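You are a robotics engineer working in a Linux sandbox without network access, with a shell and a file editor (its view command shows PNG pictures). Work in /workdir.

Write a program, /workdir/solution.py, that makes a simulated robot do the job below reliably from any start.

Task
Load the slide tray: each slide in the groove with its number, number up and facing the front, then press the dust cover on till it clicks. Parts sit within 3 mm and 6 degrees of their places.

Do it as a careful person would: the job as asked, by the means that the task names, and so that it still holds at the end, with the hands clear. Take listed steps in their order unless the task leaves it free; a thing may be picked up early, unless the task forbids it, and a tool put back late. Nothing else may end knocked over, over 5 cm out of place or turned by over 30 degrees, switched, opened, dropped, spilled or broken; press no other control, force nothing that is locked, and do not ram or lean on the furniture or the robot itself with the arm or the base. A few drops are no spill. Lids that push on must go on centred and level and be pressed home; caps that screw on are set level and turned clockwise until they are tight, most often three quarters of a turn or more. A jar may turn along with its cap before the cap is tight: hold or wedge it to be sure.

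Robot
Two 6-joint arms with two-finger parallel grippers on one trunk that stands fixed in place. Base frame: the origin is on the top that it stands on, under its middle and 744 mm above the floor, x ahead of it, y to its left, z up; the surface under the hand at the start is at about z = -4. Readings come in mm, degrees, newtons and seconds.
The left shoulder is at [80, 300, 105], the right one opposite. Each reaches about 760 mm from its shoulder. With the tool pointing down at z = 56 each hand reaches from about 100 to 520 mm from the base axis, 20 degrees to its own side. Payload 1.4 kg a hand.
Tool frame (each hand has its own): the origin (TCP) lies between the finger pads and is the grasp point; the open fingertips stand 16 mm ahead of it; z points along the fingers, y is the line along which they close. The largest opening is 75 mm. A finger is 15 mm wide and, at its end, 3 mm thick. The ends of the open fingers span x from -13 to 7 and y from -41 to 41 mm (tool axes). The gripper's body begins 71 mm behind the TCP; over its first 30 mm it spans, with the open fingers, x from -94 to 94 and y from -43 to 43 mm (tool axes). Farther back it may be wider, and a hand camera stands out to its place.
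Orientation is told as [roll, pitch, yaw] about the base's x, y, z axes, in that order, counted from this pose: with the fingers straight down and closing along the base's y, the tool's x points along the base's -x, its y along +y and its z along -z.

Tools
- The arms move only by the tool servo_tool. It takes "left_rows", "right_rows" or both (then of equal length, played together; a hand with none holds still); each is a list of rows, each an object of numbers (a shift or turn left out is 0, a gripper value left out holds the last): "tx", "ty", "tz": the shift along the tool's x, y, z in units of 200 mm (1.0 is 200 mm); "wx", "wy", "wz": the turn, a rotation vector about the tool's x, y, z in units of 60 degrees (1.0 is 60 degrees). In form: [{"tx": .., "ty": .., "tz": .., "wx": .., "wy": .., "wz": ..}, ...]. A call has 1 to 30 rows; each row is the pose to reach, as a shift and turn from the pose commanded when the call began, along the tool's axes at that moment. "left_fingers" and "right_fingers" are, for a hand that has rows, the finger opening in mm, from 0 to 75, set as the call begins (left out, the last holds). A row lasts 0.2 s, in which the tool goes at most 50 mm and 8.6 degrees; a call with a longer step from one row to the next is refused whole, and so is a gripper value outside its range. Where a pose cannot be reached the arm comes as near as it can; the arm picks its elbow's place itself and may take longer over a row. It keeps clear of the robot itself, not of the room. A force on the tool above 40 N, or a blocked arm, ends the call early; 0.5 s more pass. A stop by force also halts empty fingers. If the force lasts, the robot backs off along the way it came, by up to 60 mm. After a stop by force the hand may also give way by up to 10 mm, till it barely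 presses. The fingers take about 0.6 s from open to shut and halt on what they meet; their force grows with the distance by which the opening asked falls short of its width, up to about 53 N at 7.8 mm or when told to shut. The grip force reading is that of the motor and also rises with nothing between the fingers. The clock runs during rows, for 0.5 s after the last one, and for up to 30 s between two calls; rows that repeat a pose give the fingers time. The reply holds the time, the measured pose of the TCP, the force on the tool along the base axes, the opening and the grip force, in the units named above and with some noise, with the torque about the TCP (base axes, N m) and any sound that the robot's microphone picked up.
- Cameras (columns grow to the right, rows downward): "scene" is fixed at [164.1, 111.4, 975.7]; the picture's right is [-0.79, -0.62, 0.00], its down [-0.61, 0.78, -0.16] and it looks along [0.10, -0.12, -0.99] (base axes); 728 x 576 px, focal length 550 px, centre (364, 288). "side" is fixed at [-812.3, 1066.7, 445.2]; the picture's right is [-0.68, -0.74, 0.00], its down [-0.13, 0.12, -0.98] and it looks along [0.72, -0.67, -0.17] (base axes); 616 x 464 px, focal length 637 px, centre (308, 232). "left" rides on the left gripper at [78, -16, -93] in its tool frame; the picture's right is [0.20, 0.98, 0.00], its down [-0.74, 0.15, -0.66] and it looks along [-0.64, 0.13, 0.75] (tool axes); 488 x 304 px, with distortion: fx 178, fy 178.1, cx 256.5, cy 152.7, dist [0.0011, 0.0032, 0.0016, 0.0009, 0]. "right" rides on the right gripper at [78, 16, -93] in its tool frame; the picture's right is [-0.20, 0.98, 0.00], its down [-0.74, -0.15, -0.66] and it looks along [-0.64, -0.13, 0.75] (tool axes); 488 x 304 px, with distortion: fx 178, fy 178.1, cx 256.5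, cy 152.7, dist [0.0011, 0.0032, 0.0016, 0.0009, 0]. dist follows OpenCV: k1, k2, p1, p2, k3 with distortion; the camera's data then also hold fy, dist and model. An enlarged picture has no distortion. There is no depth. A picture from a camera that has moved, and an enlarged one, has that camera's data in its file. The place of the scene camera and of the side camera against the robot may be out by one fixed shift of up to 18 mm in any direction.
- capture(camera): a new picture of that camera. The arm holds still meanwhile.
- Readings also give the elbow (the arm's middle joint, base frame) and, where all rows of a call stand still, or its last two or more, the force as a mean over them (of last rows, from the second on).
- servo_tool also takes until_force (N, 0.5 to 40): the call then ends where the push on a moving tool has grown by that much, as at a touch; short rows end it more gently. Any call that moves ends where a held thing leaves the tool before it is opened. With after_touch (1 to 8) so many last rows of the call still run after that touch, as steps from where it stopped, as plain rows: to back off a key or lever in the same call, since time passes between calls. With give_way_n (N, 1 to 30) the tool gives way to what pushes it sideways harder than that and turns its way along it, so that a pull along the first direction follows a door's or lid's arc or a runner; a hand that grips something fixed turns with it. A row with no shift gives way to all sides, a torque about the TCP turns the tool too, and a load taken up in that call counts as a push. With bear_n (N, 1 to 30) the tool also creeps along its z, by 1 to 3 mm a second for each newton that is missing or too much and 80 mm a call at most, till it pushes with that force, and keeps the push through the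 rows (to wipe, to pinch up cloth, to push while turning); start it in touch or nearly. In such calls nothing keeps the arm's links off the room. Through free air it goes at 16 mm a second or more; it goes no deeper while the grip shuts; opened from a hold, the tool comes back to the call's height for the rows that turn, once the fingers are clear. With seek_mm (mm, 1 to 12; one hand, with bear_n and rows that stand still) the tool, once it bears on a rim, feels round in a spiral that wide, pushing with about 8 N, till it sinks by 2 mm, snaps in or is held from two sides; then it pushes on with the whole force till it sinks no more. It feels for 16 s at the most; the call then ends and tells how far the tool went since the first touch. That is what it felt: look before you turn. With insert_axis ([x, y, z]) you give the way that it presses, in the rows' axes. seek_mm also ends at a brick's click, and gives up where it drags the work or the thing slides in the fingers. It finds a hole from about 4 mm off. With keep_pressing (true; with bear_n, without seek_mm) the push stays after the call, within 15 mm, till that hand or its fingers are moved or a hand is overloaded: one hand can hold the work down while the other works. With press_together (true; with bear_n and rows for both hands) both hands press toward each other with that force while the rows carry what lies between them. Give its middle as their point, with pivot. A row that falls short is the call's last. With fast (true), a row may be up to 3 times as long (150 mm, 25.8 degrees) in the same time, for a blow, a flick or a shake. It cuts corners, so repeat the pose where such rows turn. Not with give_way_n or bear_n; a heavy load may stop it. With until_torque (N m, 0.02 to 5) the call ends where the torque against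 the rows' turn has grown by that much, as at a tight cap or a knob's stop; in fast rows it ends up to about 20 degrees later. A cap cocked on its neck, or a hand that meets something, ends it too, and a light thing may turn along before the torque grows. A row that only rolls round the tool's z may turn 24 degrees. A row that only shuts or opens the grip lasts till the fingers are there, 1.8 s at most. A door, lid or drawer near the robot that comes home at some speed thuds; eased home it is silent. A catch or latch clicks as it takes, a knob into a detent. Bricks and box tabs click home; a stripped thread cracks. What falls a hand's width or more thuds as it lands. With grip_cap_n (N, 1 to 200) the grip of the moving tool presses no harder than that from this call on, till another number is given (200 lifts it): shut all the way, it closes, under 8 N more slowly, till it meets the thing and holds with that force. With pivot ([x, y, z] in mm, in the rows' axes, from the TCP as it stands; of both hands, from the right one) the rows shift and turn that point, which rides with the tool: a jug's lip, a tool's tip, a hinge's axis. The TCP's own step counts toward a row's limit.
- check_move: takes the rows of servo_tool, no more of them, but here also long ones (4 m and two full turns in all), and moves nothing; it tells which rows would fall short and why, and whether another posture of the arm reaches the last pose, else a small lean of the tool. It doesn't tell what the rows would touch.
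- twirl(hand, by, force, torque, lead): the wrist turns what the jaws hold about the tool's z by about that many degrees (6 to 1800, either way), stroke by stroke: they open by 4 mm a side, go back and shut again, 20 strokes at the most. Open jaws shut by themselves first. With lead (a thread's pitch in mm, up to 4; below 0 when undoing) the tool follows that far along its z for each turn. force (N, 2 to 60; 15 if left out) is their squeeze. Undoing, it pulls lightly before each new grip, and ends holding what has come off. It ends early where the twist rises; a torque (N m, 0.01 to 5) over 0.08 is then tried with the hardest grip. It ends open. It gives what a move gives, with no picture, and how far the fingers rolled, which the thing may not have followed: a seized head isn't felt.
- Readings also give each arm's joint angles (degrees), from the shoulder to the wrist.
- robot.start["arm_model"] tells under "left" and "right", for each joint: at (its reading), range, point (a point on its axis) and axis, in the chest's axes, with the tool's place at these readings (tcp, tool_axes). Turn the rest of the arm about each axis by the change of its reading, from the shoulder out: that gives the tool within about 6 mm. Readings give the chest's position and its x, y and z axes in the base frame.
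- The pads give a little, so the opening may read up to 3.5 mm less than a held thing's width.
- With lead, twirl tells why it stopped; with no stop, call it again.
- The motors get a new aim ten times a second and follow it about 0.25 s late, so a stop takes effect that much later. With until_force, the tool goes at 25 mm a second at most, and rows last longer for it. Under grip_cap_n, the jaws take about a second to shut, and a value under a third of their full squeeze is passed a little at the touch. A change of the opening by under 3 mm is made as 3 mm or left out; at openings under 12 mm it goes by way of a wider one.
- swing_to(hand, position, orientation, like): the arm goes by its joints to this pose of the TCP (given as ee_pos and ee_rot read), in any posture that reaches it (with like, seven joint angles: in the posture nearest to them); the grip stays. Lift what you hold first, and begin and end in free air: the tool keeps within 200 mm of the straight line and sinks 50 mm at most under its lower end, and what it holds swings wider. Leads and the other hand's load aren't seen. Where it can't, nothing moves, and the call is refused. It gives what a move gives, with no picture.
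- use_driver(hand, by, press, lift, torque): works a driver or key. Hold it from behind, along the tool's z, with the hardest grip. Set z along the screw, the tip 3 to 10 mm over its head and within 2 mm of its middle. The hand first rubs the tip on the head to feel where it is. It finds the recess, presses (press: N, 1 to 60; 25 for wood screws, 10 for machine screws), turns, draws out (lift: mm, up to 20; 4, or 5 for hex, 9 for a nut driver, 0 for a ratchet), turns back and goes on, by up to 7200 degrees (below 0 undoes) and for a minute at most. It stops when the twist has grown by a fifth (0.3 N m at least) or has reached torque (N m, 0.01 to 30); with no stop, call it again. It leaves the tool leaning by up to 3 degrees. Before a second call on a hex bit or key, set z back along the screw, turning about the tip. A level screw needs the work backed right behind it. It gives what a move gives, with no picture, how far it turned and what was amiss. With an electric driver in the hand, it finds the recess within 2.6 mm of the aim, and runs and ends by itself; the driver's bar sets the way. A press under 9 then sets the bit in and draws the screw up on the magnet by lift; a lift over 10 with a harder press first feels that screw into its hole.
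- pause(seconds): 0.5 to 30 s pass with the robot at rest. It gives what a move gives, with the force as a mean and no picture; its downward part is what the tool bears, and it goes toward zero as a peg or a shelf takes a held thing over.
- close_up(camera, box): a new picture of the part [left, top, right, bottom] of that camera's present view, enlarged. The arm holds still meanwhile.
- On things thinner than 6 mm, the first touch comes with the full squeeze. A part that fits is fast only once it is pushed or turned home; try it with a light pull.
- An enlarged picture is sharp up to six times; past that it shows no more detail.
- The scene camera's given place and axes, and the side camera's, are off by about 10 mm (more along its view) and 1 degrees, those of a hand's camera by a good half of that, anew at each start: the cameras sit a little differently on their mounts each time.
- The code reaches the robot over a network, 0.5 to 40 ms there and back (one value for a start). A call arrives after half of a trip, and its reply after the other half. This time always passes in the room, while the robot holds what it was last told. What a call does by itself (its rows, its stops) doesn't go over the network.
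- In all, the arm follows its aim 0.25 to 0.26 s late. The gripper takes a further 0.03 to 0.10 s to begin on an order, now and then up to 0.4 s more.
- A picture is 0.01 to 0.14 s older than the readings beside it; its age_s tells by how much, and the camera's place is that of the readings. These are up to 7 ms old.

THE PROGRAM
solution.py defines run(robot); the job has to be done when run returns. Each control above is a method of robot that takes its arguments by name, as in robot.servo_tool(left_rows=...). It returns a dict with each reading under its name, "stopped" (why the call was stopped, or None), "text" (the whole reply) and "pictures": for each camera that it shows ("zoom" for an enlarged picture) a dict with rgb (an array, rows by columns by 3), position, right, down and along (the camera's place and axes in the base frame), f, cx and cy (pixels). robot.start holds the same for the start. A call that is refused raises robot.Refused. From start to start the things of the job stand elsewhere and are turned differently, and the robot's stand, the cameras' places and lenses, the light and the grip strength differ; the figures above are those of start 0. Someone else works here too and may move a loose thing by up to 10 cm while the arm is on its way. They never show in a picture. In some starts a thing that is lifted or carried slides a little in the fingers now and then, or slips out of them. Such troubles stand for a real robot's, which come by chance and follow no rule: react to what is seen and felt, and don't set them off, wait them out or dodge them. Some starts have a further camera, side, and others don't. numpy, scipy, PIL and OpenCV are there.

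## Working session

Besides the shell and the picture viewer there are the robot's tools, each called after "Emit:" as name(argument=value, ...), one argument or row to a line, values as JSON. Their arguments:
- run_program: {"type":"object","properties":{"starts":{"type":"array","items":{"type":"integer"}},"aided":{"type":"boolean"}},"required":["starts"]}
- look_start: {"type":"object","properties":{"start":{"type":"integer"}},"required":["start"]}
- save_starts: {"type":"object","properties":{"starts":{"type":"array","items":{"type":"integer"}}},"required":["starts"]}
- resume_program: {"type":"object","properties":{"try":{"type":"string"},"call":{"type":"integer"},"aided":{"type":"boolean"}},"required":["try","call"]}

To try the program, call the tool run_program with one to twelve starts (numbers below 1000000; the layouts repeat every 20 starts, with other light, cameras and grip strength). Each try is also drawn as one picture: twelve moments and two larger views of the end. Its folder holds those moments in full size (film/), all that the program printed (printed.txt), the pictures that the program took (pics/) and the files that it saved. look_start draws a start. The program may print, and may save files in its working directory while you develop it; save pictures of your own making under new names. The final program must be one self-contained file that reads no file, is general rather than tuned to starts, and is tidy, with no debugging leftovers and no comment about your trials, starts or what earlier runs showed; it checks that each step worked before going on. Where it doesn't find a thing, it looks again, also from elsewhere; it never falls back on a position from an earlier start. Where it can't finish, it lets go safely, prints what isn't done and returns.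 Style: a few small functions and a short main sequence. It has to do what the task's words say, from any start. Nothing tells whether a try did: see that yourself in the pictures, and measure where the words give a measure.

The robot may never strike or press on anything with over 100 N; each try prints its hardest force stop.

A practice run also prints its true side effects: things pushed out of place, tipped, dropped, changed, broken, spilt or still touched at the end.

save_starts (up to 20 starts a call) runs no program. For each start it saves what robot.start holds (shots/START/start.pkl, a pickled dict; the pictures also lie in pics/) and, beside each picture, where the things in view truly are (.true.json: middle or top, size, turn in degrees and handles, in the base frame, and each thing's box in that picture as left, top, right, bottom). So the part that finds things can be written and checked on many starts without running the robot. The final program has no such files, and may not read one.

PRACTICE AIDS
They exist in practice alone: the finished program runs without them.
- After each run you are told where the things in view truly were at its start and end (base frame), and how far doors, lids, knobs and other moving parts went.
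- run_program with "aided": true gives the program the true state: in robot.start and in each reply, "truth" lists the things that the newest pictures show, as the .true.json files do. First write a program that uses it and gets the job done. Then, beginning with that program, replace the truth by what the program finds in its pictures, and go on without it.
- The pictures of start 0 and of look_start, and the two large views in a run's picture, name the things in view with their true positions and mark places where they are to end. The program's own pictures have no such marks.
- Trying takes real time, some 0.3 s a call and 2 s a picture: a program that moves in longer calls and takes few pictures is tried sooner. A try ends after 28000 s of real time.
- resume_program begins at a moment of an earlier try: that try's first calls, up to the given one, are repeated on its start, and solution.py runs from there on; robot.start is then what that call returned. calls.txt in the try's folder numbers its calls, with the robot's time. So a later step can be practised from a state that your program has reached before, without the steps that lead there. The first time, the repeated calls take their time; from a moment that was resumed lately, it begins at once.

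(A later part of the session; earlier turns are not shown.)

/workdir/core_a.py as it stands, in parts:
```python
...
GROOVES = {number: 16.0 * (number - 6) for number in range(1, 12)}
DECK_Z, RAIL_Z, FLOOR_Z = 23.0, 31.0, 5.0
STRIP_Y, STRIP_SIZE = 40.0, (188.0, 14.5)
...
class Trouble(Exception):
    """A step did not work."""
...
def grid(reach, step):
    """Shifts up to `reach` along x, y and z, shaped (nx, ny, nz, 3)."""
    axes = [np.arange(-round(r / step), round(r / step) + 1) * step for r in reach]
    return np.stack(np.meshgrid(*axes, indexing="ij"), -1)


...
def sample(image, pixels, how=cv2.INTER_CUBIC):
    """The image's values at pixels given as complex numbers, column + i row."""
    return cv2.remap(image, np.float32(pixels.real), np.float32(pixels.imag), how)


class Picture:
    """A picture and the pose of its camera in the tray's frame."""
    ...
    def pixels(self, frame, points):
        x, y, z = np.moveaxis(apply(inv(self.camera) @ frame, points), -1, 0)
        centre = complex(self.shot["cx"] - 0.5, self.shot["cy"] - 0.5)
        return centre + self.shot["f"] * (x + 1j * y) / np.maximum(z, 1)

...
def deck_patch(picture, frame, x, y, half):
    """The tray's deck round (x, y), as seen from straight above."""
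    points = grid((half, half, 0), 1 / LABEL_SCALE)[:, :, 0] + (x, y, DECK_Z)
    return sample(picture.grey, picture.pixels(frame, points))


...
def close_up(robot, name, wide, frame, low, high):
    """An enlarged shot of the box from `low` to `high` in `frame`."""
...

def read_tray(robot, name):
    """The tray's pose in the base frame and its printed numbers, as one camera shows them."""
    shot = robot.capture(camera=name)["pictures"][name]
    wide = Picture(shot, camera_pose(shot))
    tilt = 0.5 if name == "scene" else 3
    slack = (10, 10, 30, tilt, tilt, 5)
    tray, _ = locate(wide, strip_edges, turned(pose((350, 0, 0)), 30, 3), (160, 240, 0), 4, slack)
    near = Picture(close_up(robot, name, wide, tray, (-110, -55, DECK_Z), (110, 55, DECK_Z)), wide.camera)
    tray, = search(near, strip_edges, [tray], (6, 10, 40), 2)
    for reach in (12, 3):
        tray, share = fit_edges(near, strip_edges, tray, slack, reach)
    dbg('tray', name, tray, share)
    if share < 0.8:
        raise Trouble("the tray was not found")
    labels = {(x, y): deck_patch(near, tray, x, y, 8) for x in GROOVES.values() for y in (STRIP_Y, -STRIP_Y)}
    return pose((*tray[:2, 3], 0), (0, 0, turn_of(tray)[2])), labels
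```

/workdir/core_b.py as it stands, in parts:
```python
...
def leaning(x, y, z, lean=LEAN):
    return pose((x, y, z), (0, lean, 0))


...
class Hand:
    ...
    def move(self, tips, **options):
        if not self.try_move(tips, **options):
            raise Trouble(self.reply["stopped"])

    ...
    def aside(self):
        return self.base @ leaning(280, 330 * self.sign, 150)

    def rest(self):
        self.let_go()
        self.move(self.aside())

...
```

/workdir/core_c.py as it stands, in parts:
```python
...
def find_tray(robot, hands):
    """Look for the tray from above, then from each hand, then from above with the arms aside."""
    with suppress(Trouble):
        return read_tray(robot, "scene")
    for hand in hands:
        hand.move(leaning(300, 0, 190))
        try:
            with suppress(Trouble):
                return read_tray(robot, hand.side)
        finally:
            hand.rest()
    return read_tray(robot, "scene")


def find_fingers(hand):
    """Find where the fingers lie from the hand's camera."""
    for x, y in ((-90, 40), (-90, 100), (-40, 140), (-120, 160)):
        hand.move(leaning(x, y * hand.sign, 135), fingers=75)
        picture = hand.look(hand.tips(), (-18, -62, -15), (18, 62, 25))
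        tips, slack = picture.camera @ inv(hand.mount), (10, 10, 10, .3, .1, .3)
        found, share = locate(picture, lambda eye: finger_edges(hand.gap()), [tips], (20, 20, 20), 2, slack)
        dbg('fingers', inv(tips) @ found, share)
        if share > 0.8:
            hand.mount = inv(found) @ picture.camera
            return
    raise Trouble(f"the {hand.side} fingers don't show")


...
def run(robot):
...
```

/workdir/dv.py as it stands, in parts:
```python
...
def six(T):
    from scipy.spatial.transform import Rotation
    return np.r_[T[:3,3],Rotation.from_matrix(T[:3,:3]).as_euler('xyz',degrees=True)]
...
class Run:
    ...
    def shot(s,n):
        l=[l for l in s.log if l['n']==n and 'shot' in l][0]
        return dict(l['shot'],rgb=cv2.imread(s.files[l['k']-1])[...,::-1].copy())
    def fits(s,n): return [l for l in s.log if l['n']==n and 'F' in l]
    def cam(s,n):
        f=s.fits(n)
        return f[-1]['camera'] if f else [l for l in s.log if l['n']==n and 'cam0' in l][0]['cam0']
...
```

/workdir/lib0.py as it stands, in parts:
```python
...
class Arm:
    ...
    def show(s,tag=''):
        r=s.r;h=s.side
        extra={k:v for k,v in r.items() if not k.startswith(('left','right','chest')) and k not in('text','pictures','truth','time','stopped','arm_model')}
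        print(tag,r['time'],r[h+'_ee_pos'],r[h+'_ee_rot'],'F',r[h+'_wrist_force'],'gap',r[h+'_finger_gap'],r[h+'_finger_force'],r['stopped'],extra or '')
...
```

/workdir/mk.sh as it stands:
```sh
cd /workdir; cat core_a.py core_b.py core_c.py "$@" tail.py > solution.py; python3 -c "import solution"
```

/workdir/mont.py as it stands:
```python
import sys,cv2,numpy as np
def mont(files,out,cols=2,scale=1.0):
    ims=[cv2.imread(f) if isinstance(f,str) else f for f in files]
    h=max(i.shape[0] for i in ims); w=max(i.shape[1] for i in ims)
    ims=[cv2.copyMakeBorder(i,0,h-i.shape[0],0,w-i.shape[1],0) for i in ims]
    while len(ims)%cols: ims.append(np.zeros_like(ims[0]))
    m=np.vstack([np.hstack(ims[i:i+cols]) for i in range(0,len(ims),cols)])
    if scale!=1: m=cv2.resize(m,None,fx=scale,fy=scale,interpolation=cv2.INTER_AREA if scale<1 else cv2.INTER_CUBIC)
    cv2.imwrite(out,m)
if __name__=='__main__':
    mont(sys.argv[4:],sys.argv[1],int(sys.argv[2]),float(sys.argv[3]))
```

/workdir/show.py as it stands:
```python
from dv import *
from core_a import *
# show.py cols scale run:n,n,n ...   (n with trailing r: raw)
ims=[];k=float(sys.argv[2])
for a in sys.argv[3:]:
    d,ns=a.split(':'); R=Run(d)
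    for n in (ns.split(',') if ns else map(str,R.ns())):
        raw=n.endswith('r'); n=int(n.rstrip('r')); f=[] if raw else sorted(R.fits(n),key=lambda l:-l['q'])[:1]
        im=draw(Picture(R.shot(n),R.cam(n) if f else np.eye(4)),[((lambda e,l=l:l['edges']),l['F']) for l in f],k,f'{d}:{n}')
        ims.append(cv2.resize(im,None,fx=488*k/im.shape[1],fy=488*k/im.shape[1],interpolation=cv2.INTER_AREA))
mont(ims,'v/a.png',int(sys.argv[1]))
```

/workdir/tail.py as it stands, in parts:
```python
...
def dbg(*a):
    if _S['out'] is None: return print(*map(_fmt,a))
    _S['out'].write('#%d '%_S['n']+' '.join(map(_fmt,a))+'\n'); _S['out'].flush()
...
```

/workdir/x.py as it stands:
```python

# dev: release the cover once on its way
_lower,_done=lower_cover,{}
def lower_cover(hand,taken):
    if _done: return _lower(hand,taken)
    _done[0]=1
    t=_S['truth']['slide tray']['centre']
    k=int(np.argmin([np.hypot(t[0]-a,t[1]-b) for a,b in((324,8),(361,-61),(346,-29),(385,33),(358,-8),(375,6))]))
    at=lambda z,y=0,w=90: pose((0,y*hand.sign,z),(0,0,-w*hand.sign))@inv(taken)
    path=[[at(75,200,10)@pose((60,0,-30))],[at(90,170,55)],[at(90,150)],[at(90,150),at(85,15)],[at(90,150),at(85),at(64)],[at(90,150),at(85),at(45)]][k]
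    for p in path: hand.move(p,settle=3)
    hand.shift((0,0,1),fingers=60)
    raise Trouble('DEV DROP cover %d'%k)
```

Emit:
run_program(
  starts=[1,3,7,8],
  aided=true,
)

```text
start 1: the program ran to its end; ended at 679 s after 417 calls; force stops 0; side effects: none; picture: runs/026_start1/film.png
truly, at the start (base frame, mm): red slide middle [484.0, 142.0, 24.0], turned -94.0 degrees; yellow slide middle [298.0, -187.0, 24.0], turned -94.0 degrees; blue slide middle [410.0, 147.0, 24.0], turned -94.0 degrees; white slide middle [362.0, -351.0, 24.0], turned -94.0 degrees; green slide middle [287.0, -346.0, 24.0], turned -94.0 degrees; orange slide middle [404.0, 67.0, 24.0], turned -94.0 degrees; purple slide middle [373.0, -192.0, 24.0], turned -94.0 degrees; grey slide middle [479.0, 62.0, 24.0], turned -94.0 degrees; pink slide middle [367.0, -271.0, 24.0], turned -94.0 degrees; teal slide middle [415.0, 227.0, 24.0], turned -94.0 degrees; brown slide middle [293.0, -267.0, 24.0], turned -94.0 degrees; dust cover middle [447.0, -277.0, 27.0], turned -4.0 degrees; slide tray middle [361.0, -61.0, 14.0], turned -94.0 degrees; slide tray board middle [361.0, -61.0, 2.0], turned -94.0 degrees; slide tray leaflet middle [630.0, -78.0, 124.0], turned -96.0 degrees
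truly, at the end (base frame, mm): red slide middle [282.0, -55.0, 29.0], turned -94.0 degrees; yellow slide middle [298.0, -55.0, 29.0], turned -94.0 degrees; blue slide middle [314.0, -56.0, 29.0], turned -94.0 degrees; white slide middle [330.0, -58.0, 29.0], turned -94.0 degrees; green slide middle [346.0, -59.0, 29.0], turned -94.0 degrees; orange slide middle [362.0, -60.0, 29.0], turned -93.0 degrees; purple slide middle [378.0, -62.0, 29.0], turned -94.0 degrees; grey slide middle [393.0, -63.0, 29.0], turned -93.0 degrees; pink slide middle [410.0, -64.0, 29.0], turned -94.0 degrees; teal slide middle [425.0, -64.0, 29.0], turned -94.0 degrees; brown slide middle [442.0, -65.0, 29.0], turned -94.0 degrees; dust cover middle [365.0, -248.0, 41.0], turned 63.0 degrees; slide tray middle [362.0, -60.0, 14.0], turned -94.0 degrees; slide tray board middle [361.0, -61.0, 2.0], turned -94.0 degrees; slide tray leaflet middle [630.0, -78.0, 124.0], turned -96.0 degrees
Not done: the cover could not be set on the tray. Slides not loaded: none. The cover is not clicked on.

start 3: the program ran to its end; ended at 704 s after 428 calls; force stops 0; side effects: none; picture: runs/026_start3/film.png
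truly, at the start (base frame, mm): red slide middle [477.0, 169.0, 23.0], turned -96.0 degrees; yellow slide middle [278.0, -152.0, 23.0], turned -96.0 degrees; blue slide middle [403.0, 177.0, 23.0], turned -96.0 degrees; white slide middle [337.0, -319.0, 23.0], turned -96.0 degrees; green slide middle [262.0, -312.0, 23.0], turned -96.0 degrees; orange slide middle [394.0, 97.0, 23.0], turned -96.0 degrees; purple slide middle [353.0, -160.0, 23.0], turned -96.0 degrees; grey slide middle [469.0, 89.0, 23.0], turned -96.0 degrees; pink slide middle [345.0, -240.0, 23.0], turned -96.0 degrees; teal slide middle [411.0, 256.0, 23.0], turned -96.0 degrees; brown slide middle [270.0, -232.0, 23.0], turned -96.0 degrees; dust cover middle [424.0, -248.0, 26.0], turned -6.0 degrees; slide tray middle [346.0, -29.0, 14.0], turned -96.0 degrees; slide tray board middle [346.0, -29.0, 1.0], turned -96.0 degrees; slide tray leaflet middle [607.0, -39.0, 123.0], turned -97.0 degrees
truly, at the end (base frame, mm): red slide middle [266.0, -20.0, 28.0], turned -96.0 degrees; yellow slide middle [282.0, -22.0, 28.0], turned -96.0 degrees; blue slide middle [298.0, -25.0, 28.0], turned -96.0 degrees; white slide middle [314.0, -26.0, 28.0], turned -96.0 degrees; green slide middle [330.0, -28.0, 28.0], turned -96.0 degrees; orange slide middle [346.0, -29.0, 28.0], turned -96.0 degrees; purple slide middle [362.0, -31.0, 28.0], turned -96.0 degrees; grey slide middle [378.0, -33.0, 28.0], turned -95.0 degrees; pink slide middle [394.0, -33.0, 28.0], turned -96.0 degrees; teal slide middle [410.0, -35.0, 28.0], turned -96.0 degrees; brown slide middle [426.0, -37.0, 28.0], turned -96.0 degrees; dust cover middle [316.0, -172.0, 33.0], turned 83.0 degrees; slide tray middle [346.0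, -29.0, 14.0], turned -96.0 degrees; slide tray board middle [346.0, -29.0, 1.0], turned -96.0 degrees; slide tray leaflet middle [607.0, -39.0, 123.0], turned -97.0 degrees
Not done: the cover could not be set on the tray. Slides not loaded: none. The cover is not clicked on.

start 7: the program ran to its end; ended at 671 s after 414 calls; force stops 0; side effects: none; picture: runs/026_start7/film.png
truly, at the start (base frame, mm): red slide middle [477.0, 197.0, 24.0], turned -92.0 degrees; yellow slide middle [297.0, -135.0, 24.0], turned -92.0 degrees; blue slide middle [402.0, 200.0, 24.0], turned -92.0 degrees; white slide middle [366.0, -299.0, 24.0], turned -92.0 degrees; green slide middle [291.0, -295.0, 24.0], turned -92.0 degrees; orange slide middle [398.0, 120.0, 24.0], turned -92.0 degrees; purple slide middle [372.0, -139.0, 24.0], turned -92.0 degrees; grey slide middle [473.0, 117.0, 24.0], turned -92.0 degrees; pink slide middle [369.0, -219.0, 24.0], turned -92.0 degrees; teal slide middle [405.0, 280.0, 24.0], turned -92.0 degrees; brown slide middle [294.0, -215.0, 24.0], turned -92.0 degrees; dust cover middle [449.0, -222.0, 27.0], turned -2.0 degrees; slide tray middle [358.0, -8.0, 15.0], turned -92.0 degrees; slide tray board middle [358.0, -8.0, 2.0], turned -92.0 degrees; slide tray leaflet middle [632.0, -13.0, 124.0], turned -93.0 degrees
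truly, at the end (base frame, mm): red slide middle [278.0, -3.0, 29.0], turned -93.0 degrees; yellow slide middle [295.0, -4.0, 29.0], turned -92.0 degrees; blue slide middle [310.0, -5.0, 29.0], turned -92.0 degrees; white slide middle [326.0, -6.0, 29.0], turned -93.0 degrees; green slide middle [342.0, -6.0, 29.0], turned -93.0 degrees; orange slide middle [358.0, -8.0, 29.0], turned -92.0 degrees; purple slide middle [374.0, -9.0, 29.0], turned -92.0 degrees; grey slide middle [390.0, -9.0, 29.0], turned -92.0 degrees; pink slide middle [406.0, -10.0, 29.0], turned -93.0 degrees; teal slide middle [422.0, -11.0, 29.0], turned -93.0 degrees; brown slide middle [438.0, -11.0, 29.0], turned -92.0 degrees; dust cover middle [358.0, -7.0, 49.0], turned 87.0 degrees; slide tray middle [358.0, -7.0, 15.0], turned -92.0 degrees; slide tray board middle [358.0, -8.0, 2.0], turned -92.0 degrees

start 8: the program ran to its end; ended at 654 s after 405 calls; force stops 0; side effects: none; picture: runs/026_start8/film.png
truly, at the start (base frame, mm): red slide middle [462.0, 226.0, 27.0], turned -84.0 degrees; yellow slide middle [334.0, -129.0, 27.0], turned -84.0 degrees; blue slide middle [387.0, 218.0, 27.0], turned -84.0 degrees; white slide middle [425.0, -281.0, 27.0], turned -84.0 degrees; green slide middle [351.0, -288.0, 27.0], turned -84.0 degrees; orange slide middle [396.0, 139.0, 27.0], turned -84.0 degrees; purple slide middle [408.0, -121.0, 27.0], turned -84.0 degrees; grey slide middle [470.0, 147.0, 27.0], turned -84.0 degrees; pink slide middle [417.0, -201.0, 27.0], turned -84.0 degrees; teal slide middle [379.0, 298.0, 27.0], turned -84.0 degrees; brown slide middle [342.0, -209.0, 27.0], turned -84.0 degrees; dust cover middle [496.0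, -193.0, 30.0], turned 6.0 degrees; slide tray middle [375.0, 6.0, 18.0], turned -84.0 degrees; slide tray board middle [375.0, 6.0, 5.0], turned -84.0 degrees; slide tray leaflet middle [649.0, 32.0, 127.0], turned -84.0 degrees
truly, at the end (base frame, mm): red slide middle [295.0, -1.0, 32.0], turned -84.0 degrees; yellow slide middle [311.0, 0.0, 32.0], turned -85.0 degrees; blue slide middle [327.0, 2.0, 32.0], turned -84.0 degrees; white slide middle [343.0, 3.0, 32.0], turned -85.0 degrees; green slide middle [359.0, 5.0, 32.0], turned -84.0 degrees; orange slide middle [375.0, 6.0, 32.0], turned -84.0 degrees; purple slide middle [390.0, 8.0, 32.0], turned -85.0 degrees; grey slide middle [406.0, 9.0, 32.0], turned -84.0 degrees; pink slide middle [422.0, 11.0, 32.0], turned -84.0 degrees; teal slide middle [438.0, 13.0, 32.0], turned -84.0 degrees; brown slide middle [454.0, 14.0, 32.0], turned -84.0 degrees; dust cover middle [375.0, 6.0, 52.0], turned 95.0 degrees; slide tray middle [375.0, 6.0, 18.0], turned -84.0 degrees; slide tray board middle [375.0, 6.0, 5.0], turned -84.0 degrees
```

```bash
cd /workdir && for s in 1 3; do grep -v -e " mv " -e NOTE runs/026_start$s/dbg.txt | tac | sed '/DEV DROP/q' | tac | head -22 | cut -c1-110; done; A=""; for s in 1 3; do n=$(grep -B1 "cover is not where" <(grep -v -e " mv " -e NOTE runs/026_start$s/dbg.txt) | grep " cover \[" | sed -n '1p;2p' | cut -d' ' -f1 | tr -d '#' | paste -sd,); A="$A 026_start$s:$n"; done; echo $A; python3 show.py 4 .9 $A
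```

```text
#356 TROUBLE DEV DROP cover 1
#359 TRUTH 0 [-1.4 -166.5 42.0] 149.00 0
#361 cover [177.4 120.5 27.4 -0.4 -2.3 -1.5] 0.65
#365 cover [9.3 -279.2 17.2 -6.3 -22.8 -1.9] 0.65
#369 cover [-1.7 -145.3 18.3 3.5 5.6 -128.4] 0.93
#371 cover [3.6 -158.8 16.0 4.0 5.0 -126.7] 0.72 [-12.2 -27.0 27.4 13.5 -5.0 3.4]
#373 cover [-3.2 -168.6 15.5 3.5 3.8 -126.3] 0.50 [-9.3 -20.5 1.6 11.3 -5.5 4.0]
#373 TROUBLE the cover is not where it was
#375 TRUTH 0 [-0.3 -168.4 42.0] 149.00 0
#377 cover [222.3 238.9 37.0 -1.8 -1.9 -7.6] 0.70
#381 cover [7.7 -278.2 18.0 -5.8 -22.2 -1.9] 0.66
#385 cover [-1.0 -149.8 17.2 3.7 5.6 -128.0] 0.94
#387 cover [4.3 -160.0 15.6 4.1 5.7 -127.1] 0.72 [-11.2 -25.4 20.5 13.6 -5.4 4.6]
#389 cover [-4.8 -166.6 15.3 4.1 5.8 -127.0] 0.44 [-8.5 -20.5 1.0 12.7 -6.0 4.5]
#389 TROUBLE the cover is not where it was
#391 TRUTH 0 [-0.3 -168.4 42.0] 149.00 0
#393 cover [173.1 121.1 27.8 -0.0 3.7 -1.2] 0.69
#397 cover [198.4 -111.1 19.1 2.1 -4.6 19.9] 0.74
#401 cover [-1.6 -136.7 23.9 3.1 7.0 -130.5] 0.91
#403 cover [4.1 -158.8 17.5 3.0 6.1 -127.2] 0.72 [-16.1 -37.4 25.6 13.7 -4.4 1.6]
#405 cover [3.2 -164.1 15.2 3.3 6.0 -126.1] 0.63 [-8.1 -20.8 2.2 13.3 -5.7 4.0]
#407 cover [2.6 -165.0 15.2 3.4 5.7 -125.9] 0.60 [-9.9 -21.3 1.6 12.6 -5.6 5.4]
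#357 TROUBLE DEV DROP cover 2
#360 TRUTH 0 [-15.9 -145.5 35.0] 179.00 13
#362 cover [38.9 154.8 29.8 1.4 8.9 1.3] 0.58
#366 cover [11.8 -281.2 11.2 -10.5 -19.0 -2.4] 0.65
#370 cover [-4.0 44.4 33.6 0.9 0.7 -90.5] 0.67
#374 cover [14.0 -36.3 28.9 -2.1 -1.4 89.4] 0.77
#378 cover [-5.3 24.8 -5.0 1.1 1.9 -89.3] 0.91
#380 cover [-4.9 8.3 -7.6 1.4 2.2 -89.1] 0.64 [-17.0 0.2 37.8 0.0 -0.5 -0.3]
#382 cover [-5.3 12.7 -17.8 1.5 2.1 -90.3] 0.62 [3.4 0.7 9.7 -0.1 -0.2 1.0]
#384 cover [-6.1 11.3 -17.8 1.7 1.3 -90.6] 0.58 [-0.6 3.5 1.8 -0.0 0.4 0.4]
#384 TROUBLE the cover is not where it was
#386 TRUTH 0 [-14.9 -145.4 35.0] 179.00 13
#388 cover [229.9 258.1 31.3 -1.8 -4.5 -3.3] 0.57
#392 cover [12.1 -280.3 12.8 -10.3 -19.9 -2.7] 0.68
#396 cover [-12.5 -124.1 18.0 2.0 0.7 -102.6] 0.81
#398 cover [-9.5 -142.7 11.2 2.3 0.4 -100.0] 0.59 [-19.6 -7.7 38.7 -1.1 0.1 -2.5]
#398 TROUBLE the cover is not where it was
#400 TRUTH 0 [-14.9 -145.4 35.0] 179.00 13
#402 cover [240.1 258.1 22.7 -0.9 3.7 -3.0] 0.64
#406 cover [11.8 -280.2 12.7 -9.8 -19.4 -2.6] 0.66
#410 cover [-4.6 44.0 33.5 1.2 0.0 -90.2] 0.64
#414 cover [-3.8 -20.2 9.4 -5.0 6.0 96.9] 0.74
026_start1:373,389 026_start3:384,398
```

```bash
cd /workdir && cat > t8.py <<'E'
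from dv import *
import core_a,re
from core_a import *
out=[]
for d in sorted(glob.glob('runs/018*')+glob.glob('runs/016*')+glob.glob('runs/02[56]*')):
    R=Run(d[5:])
    for n,q in [(int(l.split()[0][1:]),float(l.split()[-1])) for l in open(d+'/dbg.txt') if re.match(r'#\d+ cover \[.*?\] \S+$',l)]:
        if q<.7: continue
        p=Picture(R.shot(n),R.cam(n)); F=R.fits(n)[-1]['F']
        h,t=(sample(p.grey,p.pixels(F,grid(r,2)[:,:,0]+(0,0,z))) for r,z in(((2,18,0),54),((28,60,0),41)))
        out.append((round(float(np.percentile(h,90)/np.median(t)),2),q,d[5:],n,six(F)[:3].round().tolist()))
out.sort()
for o in out[-26:]: print(*o)
print(len(out),out[0])
E
python3 t8.py
```

```text
0.71 1.0 018_start44 355 [99.0, -213.0, 2.0]
0.71 1.0 018_start46 341 [102.0, -214.0, 2.0]
0.71 1.0 026_start7 359 [97.0, -213.0, 1.0]
0.72 0.91 026_start1 401 [-2.0, -137.0, 24.0]
0.72 0.97 018_start49 345 [103.0, -213.0, -0.0]
0.72 1.0 026_start3 348 [102.0, -213.0, 1.0]
0.73 0.71 025_start8 387 [-7.0, 1.0, 32.0]
0.73 1.0 026_start8 354 [100.0, -213.0, 1.0]
0.74 0.7 025_start7 389 [-2.0, 3.0, 31.0]
0.74 0.99 018_start42 346 [99.0, -214.0, 1.0]
0.76 0.71 025_start3 374 [-8.0, -114.0, 12.0]
0.76 0.79 025_start6 374 [15.0, 7.0, 20.0]
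0.76 0.99 018_start45 365 [100.0, -213.0, 1.0]
0.82 0.76 025_start8 395 [-5.0, 4.0, 28.0]
0.87 0.7 026_start1 377 [222.0, 239.0, 37.0]
0.94 0.81 026_start3 396 [-13.0, -124.0, 18.0]
0.94 0.99 018_start49 355 [72.0, -275.0, 1.0]
1.0 0.74 026_start1 397 [198.0, -111.0, 19.0]
1.02 0.73 025_start6 398 [25.0, 164.0, 12.0]
1.08 0.93 026_start8 378 [-1.0, 0.0, 22.0]
1.22 0.93 026_start7 385 [-1.0, 2.0, 24.0]
1.24 0.72 026_start8 370 [46.0, 157.0, 24.0]
1.72 0.91 026_start3 418 [-6.0, 26.0, -5.0]
1.83 0.91 026_start3 378 [-5.0, 25.0, -5.0]
2.32 0.77 026_start3 374 [14.0, -36.0, 29.0]
2.39 0.74 026_start3 414 [-4.0, -20.0, 9.0]
53 (0.42, 0.79, '025_start7', 393, [-1.0, -2.0, 31.0])
```

```bash
cd /workdir && python3 - <<'E'
c=open('core_c.py').read()
c=c.replace('''        if share > 0.8:
            return hand, cover
''','''        beside = cover[1, 3] * hand.sign
        if share > 0.85 and (beside > 70 or (beside > -20 and cover[2, 3] > DECK_Z - 8)):
            return hand, cover
''')
c=c.replace('''    for hand in hands:
        hand.move(leaning(300, 0, 190))
        try:
            with suppress(Trouble):
                return read_tray(robot, hand.side)
        finally:
            hand.rest()
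    return read_tray(robot, "scene")
''','''    for hand in hands:
        hand.rest()
    with suppress(Trouble):
        return read_tray(robot, "scene")
    for x, hand in itertools.product((250, 200, 300), hands):
        hand.move(leaning(x, 0, 150, -10))
        try:
            with suppress(Trouble):
                return read_tray(robot, hand.side)
        finally:
            hand.rest()
    raise Trouble("the tray was not found")
''').replace('"""Look for the tray from above, then from each hand, then from above with the arms aside."""','"""Look for the tray from above, again with the arms aside, then from each hand."""')
open('core_c.py','w').write(c)
E
cat >> x.py <<'E'
_rt=read_tray
def read_tray(robot,name):
    r=_rt(robot,name)
    if name=='scene': raise Trouble('DEV blind')
    return r
E
sh mk.sh x.py
```

```text
(no output)
```

Emit:
run_program(
  starts=[1,3,13],
  aided=true,
)

```text
start 1: the program ran to its end; ended at 339 s after 152 calls; force stops 0; side effects: none; picture: runs/027_start1/film.png
truly, at the start (base frame, mm): red slide middle [484.0, 142.0, 24.0], turned -94.0 degrees; yellow slide middle [298.0, -187.0, 24.0], turned -94.0 degrees; blue slide middle [410.0, 147.0, 24.0], turned -94.0 degrees; white slide middle [362.0, -351.0, 24.0], turned -94.0 degrees; green slide middle [287.0, -346.0, 24.0], turned -94.0 degrees; orange slide middle [404.0, 67.0, 24.0], turned -94.0 degrees; purple slide middle [373.0, -192.0, 24.0], turned -94.0 degrees; grey slide middle [479.0, 62.0, 24.0], turned -94.0 degrees; pink slide middle [367.0, -271.0, 24.0], turned -94.0 degrees; teal slide middle [415.0, 227.0, 24.0], turned -94.0 degrees; brown slide middle [293.0, -267.0, 24.0], turned -94.0 degrees; dust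 cover middle [447.0, -277.0, 27.0], turned -4.0 degrees; slide tray middle [361.0, -61.0, 14.0], turned -94.0 degrees; slide tray board middle [361.0, -61.0, 2.0], turned -94.0 degrees; slide tray leaflet middle [630.0, -78.0, 124.0], turned -96.0 degrees
truly, at the end (base frame, mm): red slide middle [484.0, 142.0, 24.0], turned -94.0 degrees; yellow slide middle [298.0, -187.0, 24.0], turned -94.0 degrees; blue slide middle [410.0, 147.0, 24.0], turned -94.0 degrees; white slide middle [362.0, -351.0, 24.0], turned -94.0 degrees; green slide middle [287.0, -346.0, 24.0], turned -94.0 degrees; orange slide middle [404.0, 67.0, 24.0], turned -94.0 degrees; purple slide middle [373.0, -192.0, 24.0], turned -94.0 degrees; grey slide middle [479.0, 62.0, 24.0], turned -94.0 degrees; pink slide middle [367.0, -271.0, 24.0], turned -94.0 degrees; teal slide middle [415.0, 227.0, 24.0], turned -94.0 degrees; brown slide middle [293.0, -267.0, 24.0], turned -94.0 degrees; dust cover middle [447.0, -277.0, 27.0], turned -4.0 degrees; slide tray middle [361.0, -61.0, 14.0], turned -94.0 degrees; slide tray board middle [361.0, -61.0, 2.0], turned -94.0 degrees
Not done: slide 11 was not found. Slides not loaded: [1, 2, 3, 4, 5, 6, 7, 8, 9, 10, 11]. The cover is not clicked on.

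start 3: the program ran to its end; ended at 342 s after 160 calls; force stops 0; side effects: none; picture: runs/027_start3/film.png
truly, at the start (base frame, mm): red slide middle [477.0, 169.0, 23.0], turned -96.0 degrees; yellow slide middle [278.0, -152.0, 23.0], turned -96.0 degrees; blue slide middle [403.0, 177.0, 23.0], turned -96.0 degrees; white slide middle [337.0, -319.0, 23.0], turned -96.0 degrees; green slide middle [262.0, -312.0, 23.0], turned -96.0 degrees; orange slide middle [394.0, 97.0, 23.0], turned -96.0 degrees; purple slide middle [353.0, -160.0, 23.0], turned -96.0 degrees; grey slide middle [469.0, 89.0, 23.0], turned -96.0 degrees; pink slide middle [345.0, -240.0, 23.0], turned -96.0 degrees; teal slide middle [411.0, 256.0, 23.0], turned -96.0 degrees; brown slide middle [270.0, -232.0, 23.0], turned -96.0 degrees; dust cover middle [424.0, -248.0, 26.0], turned -6.0 degrees; slide tray middle [346.0, -29.0, 14.0], turned -96.0 degrees; slide tray board middle [346.0, -29.0, 1.0], turned -96.0 degrees; slide tray leaflet middle [607.0, -39.0, 123.0], turned -97.0 degrees
truly, at the end (base frame, mm): red slide middle [477.0, 169.0, 23.0], turned -96.0 degrees; yellow slide middle [278.0, -152.0, 23.0], turned -96.0 degrees; blue slide middle [403.0, 177.0, 23.0], turned -96.0 degrees; white slide middle [337.0, -319.0, 23.0], turned -96.0 degrees; green slide middle [262.0, -312.0, 23.0], turned -96.0 degrees; orange slide middle [394.0, 97.0, 23.0], turned -96.0 degrees; purple slide middle [353.0, -160.0, 23.0], turned -96.0 degrees; grey slide middle [469.0, 89.0, 23.0], turned -96.0 degrees; pink slide middle [345.0, -240.0, 23.0], turned -96.0 degrees; teal slide middle [411.0, 256.0, 23.0], turned -96.0 degrees; brown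 slide middle [270.0, -232.0, 23.0], turned -96.0 degrees; dust cover middle [424.0, -248.0, 26.0], turned -6.0 degrees; slide tray middle [346.0, -29.0, 14.0], turned -96.0 degrees; slide tray board middle [346.0, -29.0, 1.0], turned -96.0 degrees; slide tray leaflet middle [607.0, -39.0, 123.0], turned -97.0 degrees
Not done: slide 11 was not found. Slides not loaded: [1, 2, 3, 4, 5, 6, 7, 8, 9, 10, 11]. The cover is not clicked on.

start 13: the program ran to its end; ended at 384 s after 179 calls; force stops 0; side effects: none; picture: runs/027_start13/film.png
truly, at the start (base frame, mm): red slide middle [422.0, 110.0, 28.0], turned -91.0 degrees; yellow slide middle [252.0, -228.0, 28.0], turned -91.0 degrees; blue slide middle [347.0, 111.0, 28.0], turned -91.0 degrees; white slide middle [325.0, -389.0, 28.0], turned -91.0 degrees; green slide middle [250.0, -388.0, 28.0], turned -91.0 degrees; orange slide middle [346.0, 31.0, 28.0], turned -91.0 degrees; purple slide middle [327.0, -229.0, 28.0], turned -91.0 degrees; grey slide middle [421.0, 30.0, 28.0], turned -91.0 degrees; pink slide middle [326.0, -309.0, 28.0], turned -91.0 degrees; teal slide middle [348.0, 191.0, 28.0], turned -91.0 degrees; brown slide middle [251.0, -308.0, 28.0], turned -91.0 degrees; dust cover middle [406.0, -310.0, 31.0], turned -1.0 degrees; slide tray middle [309.0, -98.0, 18.0], turned -91.0 degrees; slide tray board middle [309.0, -98.0, 6.0], turned -91.0 degrees; slide tray leaflet middle [573.0, -78.0, 127.0], turned -91.0 degrees
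truly, at the end (base frame, mm): red slide middle [422.0, 110.0, 28.0], turned -91.0 degrees; yellow slide middle [252.0, -228.0, 28.0], turned -91.0 degrees; blue slide middle [347.0, 111.0, 28.0], turned -91.0 degrees; white slide middle [325.0, -389.0, 28.0], turned -91.0 degrees; green slide middle [250.0, -388.0, 28.0], turned -91.0 degrees; orange slide middle [346.0, 31.0, 28.0], turned -91.0 degrees; purple slide middle [327.0, -229.0, 28.0], turned -91.0 degrees; grey slide middle [421.0, 30.0, 28.0], turned -91.0 degrees; pink slide middle [326.0, -309.0, 28.0], turned -91.0 degrees; teal slide middle [348.0, 191.0, 28.0], turned -91.0 degrees; brown slide middle [251.0, -308.0, 28.0], turned -91.0 degrees; dust cover middle [406.0, -310.0, 31.0], turned -1.0 degrees; slide tray middle [309.0, -98.0, 18.0], turned -91.0 degrees; slide tray board middle [309.0, -98.0, 6.0], turned -91.0 degrees; slide tray leaflet middle [573.0, -78.0, 127.0], turned -91.0 degrees
Not done: slide 11 was not found. Slides not loaded: [1, 2, 3, 4, 5, 6, 7, 8, 9, 10, 11]. The cover is not clicked on.
```

```bash
cd /workdir && for s in 1 3 13; do grep -v -e " mv " -e NOTE runs/027_start$s/dbg.txt | grep -E "tray|FOUND|errors|read" | head -12 | cut -c1-110; done; A=""; for s in 1 3 13; do n=$(grep -E " tray (left|right)" runs/027_start$s/dbg.txt | tail -1 | cut -d' ' -f1 | tr -d '#'); A="$A 027_start$s:$n"; done; python3 show.py 3 1 $A
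```

```text
#4 tray scene [354.7 -65.0 -30.2 -0.1 1.5 -3.9] 1.00
#10 tray scene [354.7 -65.0 -30.3 -0.1 1.5 -3.9] 1.00
#13 tray left [353.6 -73.1 -2.7 -2.1 1.0 -4.2] 0.83
#31 errors [0.0 0.3 0.2 0.2 0.8 0.0 -6.5 -11.2 2.1 0.5 -0.5 -0.0] 4.24
#34 read 6 0.77 0.82
#35 read 10 0.67 0.86
#36 read 3 0.67 0.81
#37 read 1 0.76 0.87
#38 read 8 0.81 0.90
#41 read 6 0.76 0.84
#42 read 10 0.67 0.86
#43 read 3 0.66 0.81
#4 tray scene [360.0 -33.7 -15.8 -0.3 1.7 -6.6] 1.00
#10 tray scene [360.0 -33.7 -15.9 -0.3 1.7 -6.5] 1.00
#13 tray left [339.1 -48.3 -0.4 -5.2 1.0 -7.1] 1.00
#31 errors [0.1 -0.2 0.4 3.9 3.4 1.4 7.5 -24.9 0.1 0.2 -0.2 -1.3] 3.69
#34 read 6 0.77 0.86
#35 read 10 0.72 0.89
#36 read 1 0.77 0.96
#37 read 3 0.69 0.82
#38 read 8 0.84 0.92
#41 read 6 0.76 0.86
#42 read 10 0.71 0.89
#43 read 3 0.69 0.83
#4 tray scene [293.6 -97.0 -24.0 -1.3 0.2 -0.0] 0.88
#10 tray scene [293.6 -96.8 -24.5 -0.9 0.3 -0.1] 0.84
#13 tray left [323.8 -93.9 -0.4 1.1 -0.1 -1.2] 1.00
#31 errors [-0.1 0.4 0.3 -1.6 -2.2 -1.3 13.2 12.9 -2.7 0.5 -0.7 1.0] 5.55
#34 read 6 0.75 0.86
#35 read 10 0.67 0.82
#36 read 1 0.74 0.97
#37 read 3 0.68 0.76
#38 read 8 0.76 0.89
#39 read 10 0.62 0.75
#42 read 6 0.75 0.86
#43 read 10 0.67 0.82
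```

View /workdir/v/a.png

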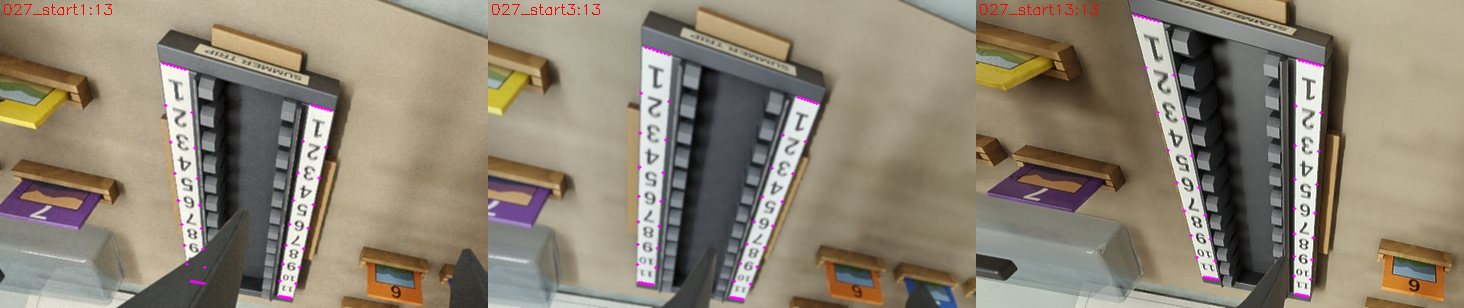

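```bash
cd /workdir && cat > t8.py <<'E'
from dv import *
import core_a,re
from core_a import *
rows=[]
for s in (1,3,13):
    R=Run(f'027_start{s}')
    for n in (4,13):
        p=Picture(R.shot(n),R.cam(n)); F=R.fits(n)[-1]['F']
        rows.append(np.hstack([deck_patch(p,F,x,40,8) for x in GROOVES.values()]))
cv2.imwrite('v/a.png',cv2.resize(np.vstack(rows),None,fx=2.4,fy=2.4))
E
python3 t8.py; python3 - <<'E'
import subprocess
subprocess.run("cd /workdir; cp v/a.png v/b.png; python3 show.py 1 1.6 027_start13:4; grep -h ' tray ' runs/01[5-9]*/dbg.txt runs/02[0-6]*/dbg.txt | awk '{print $NF}' | sort | uniq -c; ls shots | wc -l",shell=True)
E
```

```text
      2 0.88
      1 0.89
      1 0.91
      2 0.97
      1 0.99
     57 1.00
20[ WARN:0@0.428] global loadsave.cpp:1063 imwrite_ Unsupported depth image for selected encoder is fallbacked to CV_8U.
```

View /workdir/v/b.png

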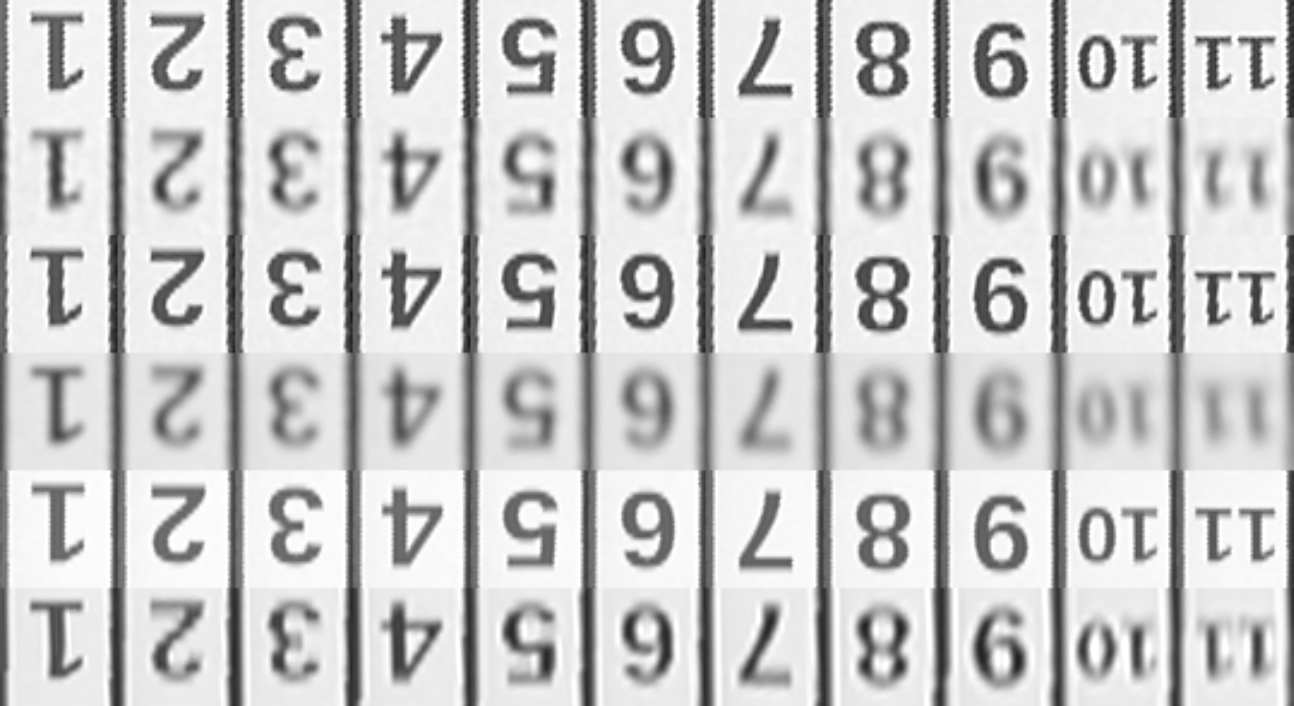

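View /workdir/v/a.png

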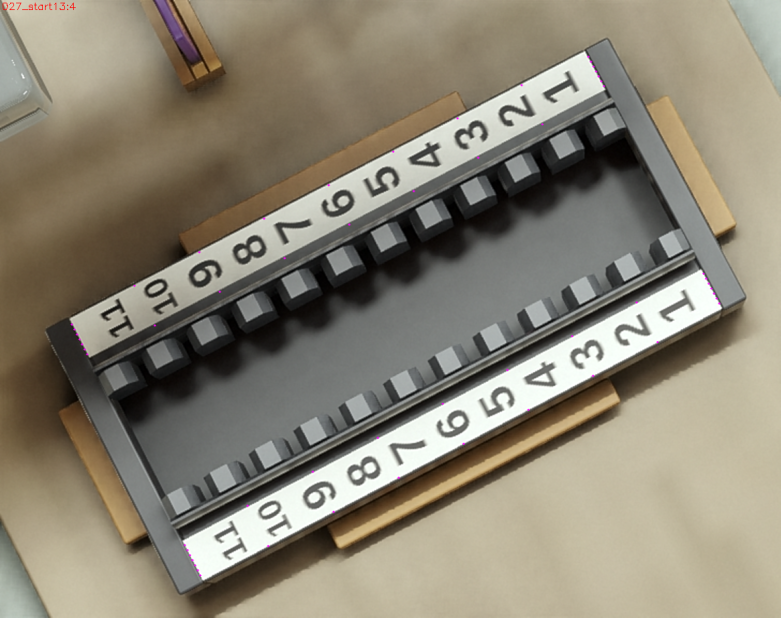

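```bash
cd /workdir && python3 - <<'E'
a=open('core_a.py').read()
a=a.replace("def read_tray(robot, name):","def read_tray(robot, name, least_share):").replace('''    if share < 0.8:
        raise Trouble("the tray was not found")
    labels = {(x, y): deck_patch(near, tray, x, y, 8) for x in GROOVES.values() for y in (STRIP_Y, -STRIP_Y)}
''','''    if share < least_share:
        raise Trouble(f"the tray doesn't show in the {name} camera")
    labels = {}
    for xs in np.array_split(list(GROOVES.values()), 3):
        shot = close_up(robot, name, wide, tray, (xs[0] - 12, -54, DECK_Z), (xs[-1] + 12, 54, DECK_Z))
        near = Picture(shot, wide.camera)
        labels.update({(x, y): deck_patch(near, tray, x, y, 8) for x in xs for y in (STRIP_Y, -STRIP_Y)})
''')
open('core_a.py','w').write(a)
c=open('core_c.py').read()
c=c.replace('read_tray(robot, "scene")','read_tray(robot, "scene", 0.8)',1).replace('read_tray(robot, "scene")','read_tray(robot, "scene", 0.7)',1).replace("read_tray(robot, hand.side)","read_tray(robot, hand.side, 0.9)")
c=c.replace("itertools.product((250, 200, 300), hands)","itertools.product((280, 230, 330), hands)").replace("leaning(x, 0, 150, -10)","leaning(x, 0, 170, -10)")
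open('core_c.py','w').write(c)
x=open('x.py').read().replace("read_tray(robot,name)","read_tray(robot,name,q)").replace("_rt(robot,name)","_rt(robot,name,q)")
open('x.py','w').write(x)
E
sh mk.sh x.py
```

```text
(no output)
```

Emit:
run_program(
  starts=[1,3,13],
  aided=true,
)

```text
start 1: the program ran to its end; ended at 703 s after 442 calls; force stops 0; side effects: none; picture: runs/028_start1/film.png
truly, at the start (base frame, mm): red slide middle [484.0, 142.0, 24.0], turned -94.0 degrees; yellow slide middle [298.0, -187.0, 24.0], turned -94.0 degrees; blue slide middle [410.0, 147.0, 24.0], turned -94.0 degrees; white slide middle [362.0, -351.0, 24.0], turned -94.0 degrees; green slide middle [287.0, -346.0, 24.0], turned -94.0 degrees; orange slide middle [404.0, 67.0, 24.0], turned -94.0 degrees; purple slide middle [373.0, -192.0, 24.0], turned -94.0 degrees; grey slide middle [479.0, 62.0, 24.0], turned -94.0 degrees; pink slide middle [367.0, -271.0, 24.0], turned -94.0 degrees; teal slide middle [415.0, 227.0, 24.0], turned -94.0 degrees; brown slide middle [293.0, -267.0, 24.0], turned -94.0 degrees; dust cover middle [447.0, -277.0, 27.0], turned -4.0 degrees; slide tray middle [361.0, -61.0, 14.0], turned -94.0 degrees; slide tray board middle [361.0, -61.0, 2.0], turned -94.0 degrees; slide tray leaflet middle [630.0, -78.0, 124.0], turned -96.0 degrees
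truly, at the end (base frame, mm): red slide middle [282.0, -55.0, 29.0], turned -93.0 degrees; yellow slide middle [298.0, -56.0, 29.0], turned -94.0 degrees; blue slide middle [313.0, -57.0, 29.0], turned -93.0 degrees; white slide middle [329.0, -58.0, 29.0], turned -93.0 degrees; green slide middle [345.0, -60.0, 29.0], turned -94.0 degrees; orange slide middle [361.0, -61.0, 29.0], turned -93.0 degrees; purple slide middle [377.0, -62.0, 29.0], turned -94.0 degrees; grey slide middle [393.0, -63.0, 29.0], turned -94.0 degrees; pink slide middle [409.0, -64.0, 29.0], turned -94.0 degrees; teal slide middle [425.0, -64.0, 29.0], turned -93.0 degrees; brown slide middle [441.0, -66.0, 29.0], turned -94.0 degrees; dust cover middle [361.0, -61.0, 49.0], turned 87.0 degrees; slide tray middle [361.0, -61.0, 14.0], turned -94.0 degrees; slide tray board middle [361.0, -60.0, 2.0], turned -94.0 degrees; slide tray leaflet middle [630.0, -78.0, 124.0], turned -96.0 degrees

start 3: the program ran to its end; ended at 842 s after 520 calls; force stops 0; side effects: none; picture: runs/028_start3/film.png
truly, at the start (base frame, mm): red slide middle [477.0, 169.0, 23.0], turned -96.0 degrees; yellow slide middle [278.0, -152.0, 23.0], turned -96.0 degrees; blue slide middle [403.0, 177.0, 23.0], turned -96.0 degrees; white slide middle [337.0, -319.0, 23.0], turned -96.0 degrees; green slide middle [262.0, -312.0, 23.0], turned -96.0 degrees; orange slide middle [394.0, 97.0, 23.0], turned -96.0 degrees; purple slide middle [353.0, -160.0, 23.0], turned -96.0 degrees; grey slide middle [469.0, 89.0, 23.0], turned -96.0 degrees; pink slide middle [345.0, -240.0, 23.0], turned -96.0 degrees; teal slide middle [411.0, 256.0, 23.0], turned -96.0 degrees; brown slide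 middle [270.0, -232.0, 23.0], turned -96.0 degrees; dust cover middle [424.0, -248.0, 26.0], turned -6.0 degrees; slide tray middle [346.0, -29.0, 14.0], turned -96.0 degrees; slide tray board middle [346.0, -29.0, 1.0], turned -96.0 degrees; slide tray leaflet middle [607.0, -39.0, 123.0], turned -97.0 degrees
truly, at the end (base frame, mm): red slide middle [267.0, -21.0, 28.0], turned -95.0 degrees; yellow slide middle [283.0, -23.0, 28.0], turned -95.0 degrees; blue slide middle [299.0, -24.0, 28.0], turned -96.0 degrees; white slide middle [315.0, -26.0, 28.0], turned -95.0 degrees; green slide middle [331.0, -27.0, 28.0], turned -95.0 degrees; orange slide middle [347.0, -29.0, 28.0], turned -95.0 degrees; purple slide middle [362.0, -30.0, 28.0], turned -95.0 degrees; grey slide middle [378.0, -32.0, 28.0], turned -96.0 degrees; pink slide middle [394.0, -33.0, 28.0], turned -95.0 degrees; teal slide middle [410.0, -35.0, 28.0], turned -95.0 degrees; brown slide middle [426.0, -37.0, 28.0], turned -95.0 degrees; dust cover middle [348.0, -151.0, 38.0], turned 113.0 degrees; slide tray middle [347.0, -28.0, 14.0], turned -95.0 degrees; slide tray board middle [346.0, -29.0, 1.0], turned -96.0 degrees; slide tray leaflet middle [607.0, -39.0, 123.0], turned -97.0 degrees
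Not done: the cover was not found. Slides not loaded: none. The cover is not clicked on.

start 13: the program ran to its end; ended at 722 s after 462 calls; force stops 0; side effects: none; picture: runs/028_start13/film.png
truly, at the start (base frame, mm): red slide middle [422.0, 110.0, 28.0], turned -91.0 degrees; yellow slide middle [252.0, -228.0, 28.0], turned -91.0 degrees; blue slide middle [347.0, 111.0, 28.0], turned -91.0 degrees; white slide middle [325.0, -389.0, 28.0], turned -91.0 degrees; green slide middle [250.0, -388.0, 28.0], turned -91.0 degrees; orange slide middle [346.0, 31.0, 28.0], turned -91.0 degrees; purple slide middle [327.0, -229.0, 28.0], turned -91.0 degrees; grey slide middle [421.0, 30.0, 28.0], turned -91.0 degrees; pink slide middle [326.0, -309.0, 28.0], turned -91.0 degrees; teal slide middle [348.0, 191.0, 28.0], turned -91.0 degrees; brown slide middle [251.0, -308.0, 28.0], turned -91.0 degrees; dust cover middle [406.0, -310.0, 31.0], turned -1.0 degrees; slide tray middle [309.0, -98.0, 18.0], turned -91.0 degrees; slide tray board middle [309.0, -98.0, 6.0], turned -91.0 degrees; slide tray leaflet middle [573.0, -78.0, 127.0], turned -91.0 degrees
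truly, at the end (base frame, mm): red slide middle [229.0, -98.0, 33.0], turned -91.0 degrees; yellow slide middle [245.0, -98.0, 33.0], turned -91.0 degrees; blue slide middle [261.0, -98.0, 33.0], turned -91.0 degrees; white slide middle [277.0, -98.0, 33.0], turned -91.0 degrees; green slide middle [293.0, -99.0, 33.0], turned -91.0 degrees; orange slide middle [309.0, -99.0, 33.0], turned -91.0 degrees; purple slide middle [325.0, -100.0, 33.0], turned -91.0 degrees; grey slide middle [341.0, -99.0, 33.0], turned -91.0 degrees; pink slide middle [357.0, -99.0, 33.0], turned -91.0 degrees; teal slide middle [373.0, -100.0, 33.0], turned -91.0 degrees; brown slide middle [389.0, -100.0, 33.0], turned -91.0 degrees; dust cover middle [309.0, -99.0, 53.0], turned 90.0 degrees; slide tray middle [309.0, -99.0, 18.0], turned -91.0 degrees; slide tray board middle [309.0, -98.0, 6.0], turned -91.0 degrees; slide tray leaflet middle [573.0, -78.0, 127.0], turned -91.0 degrees
```

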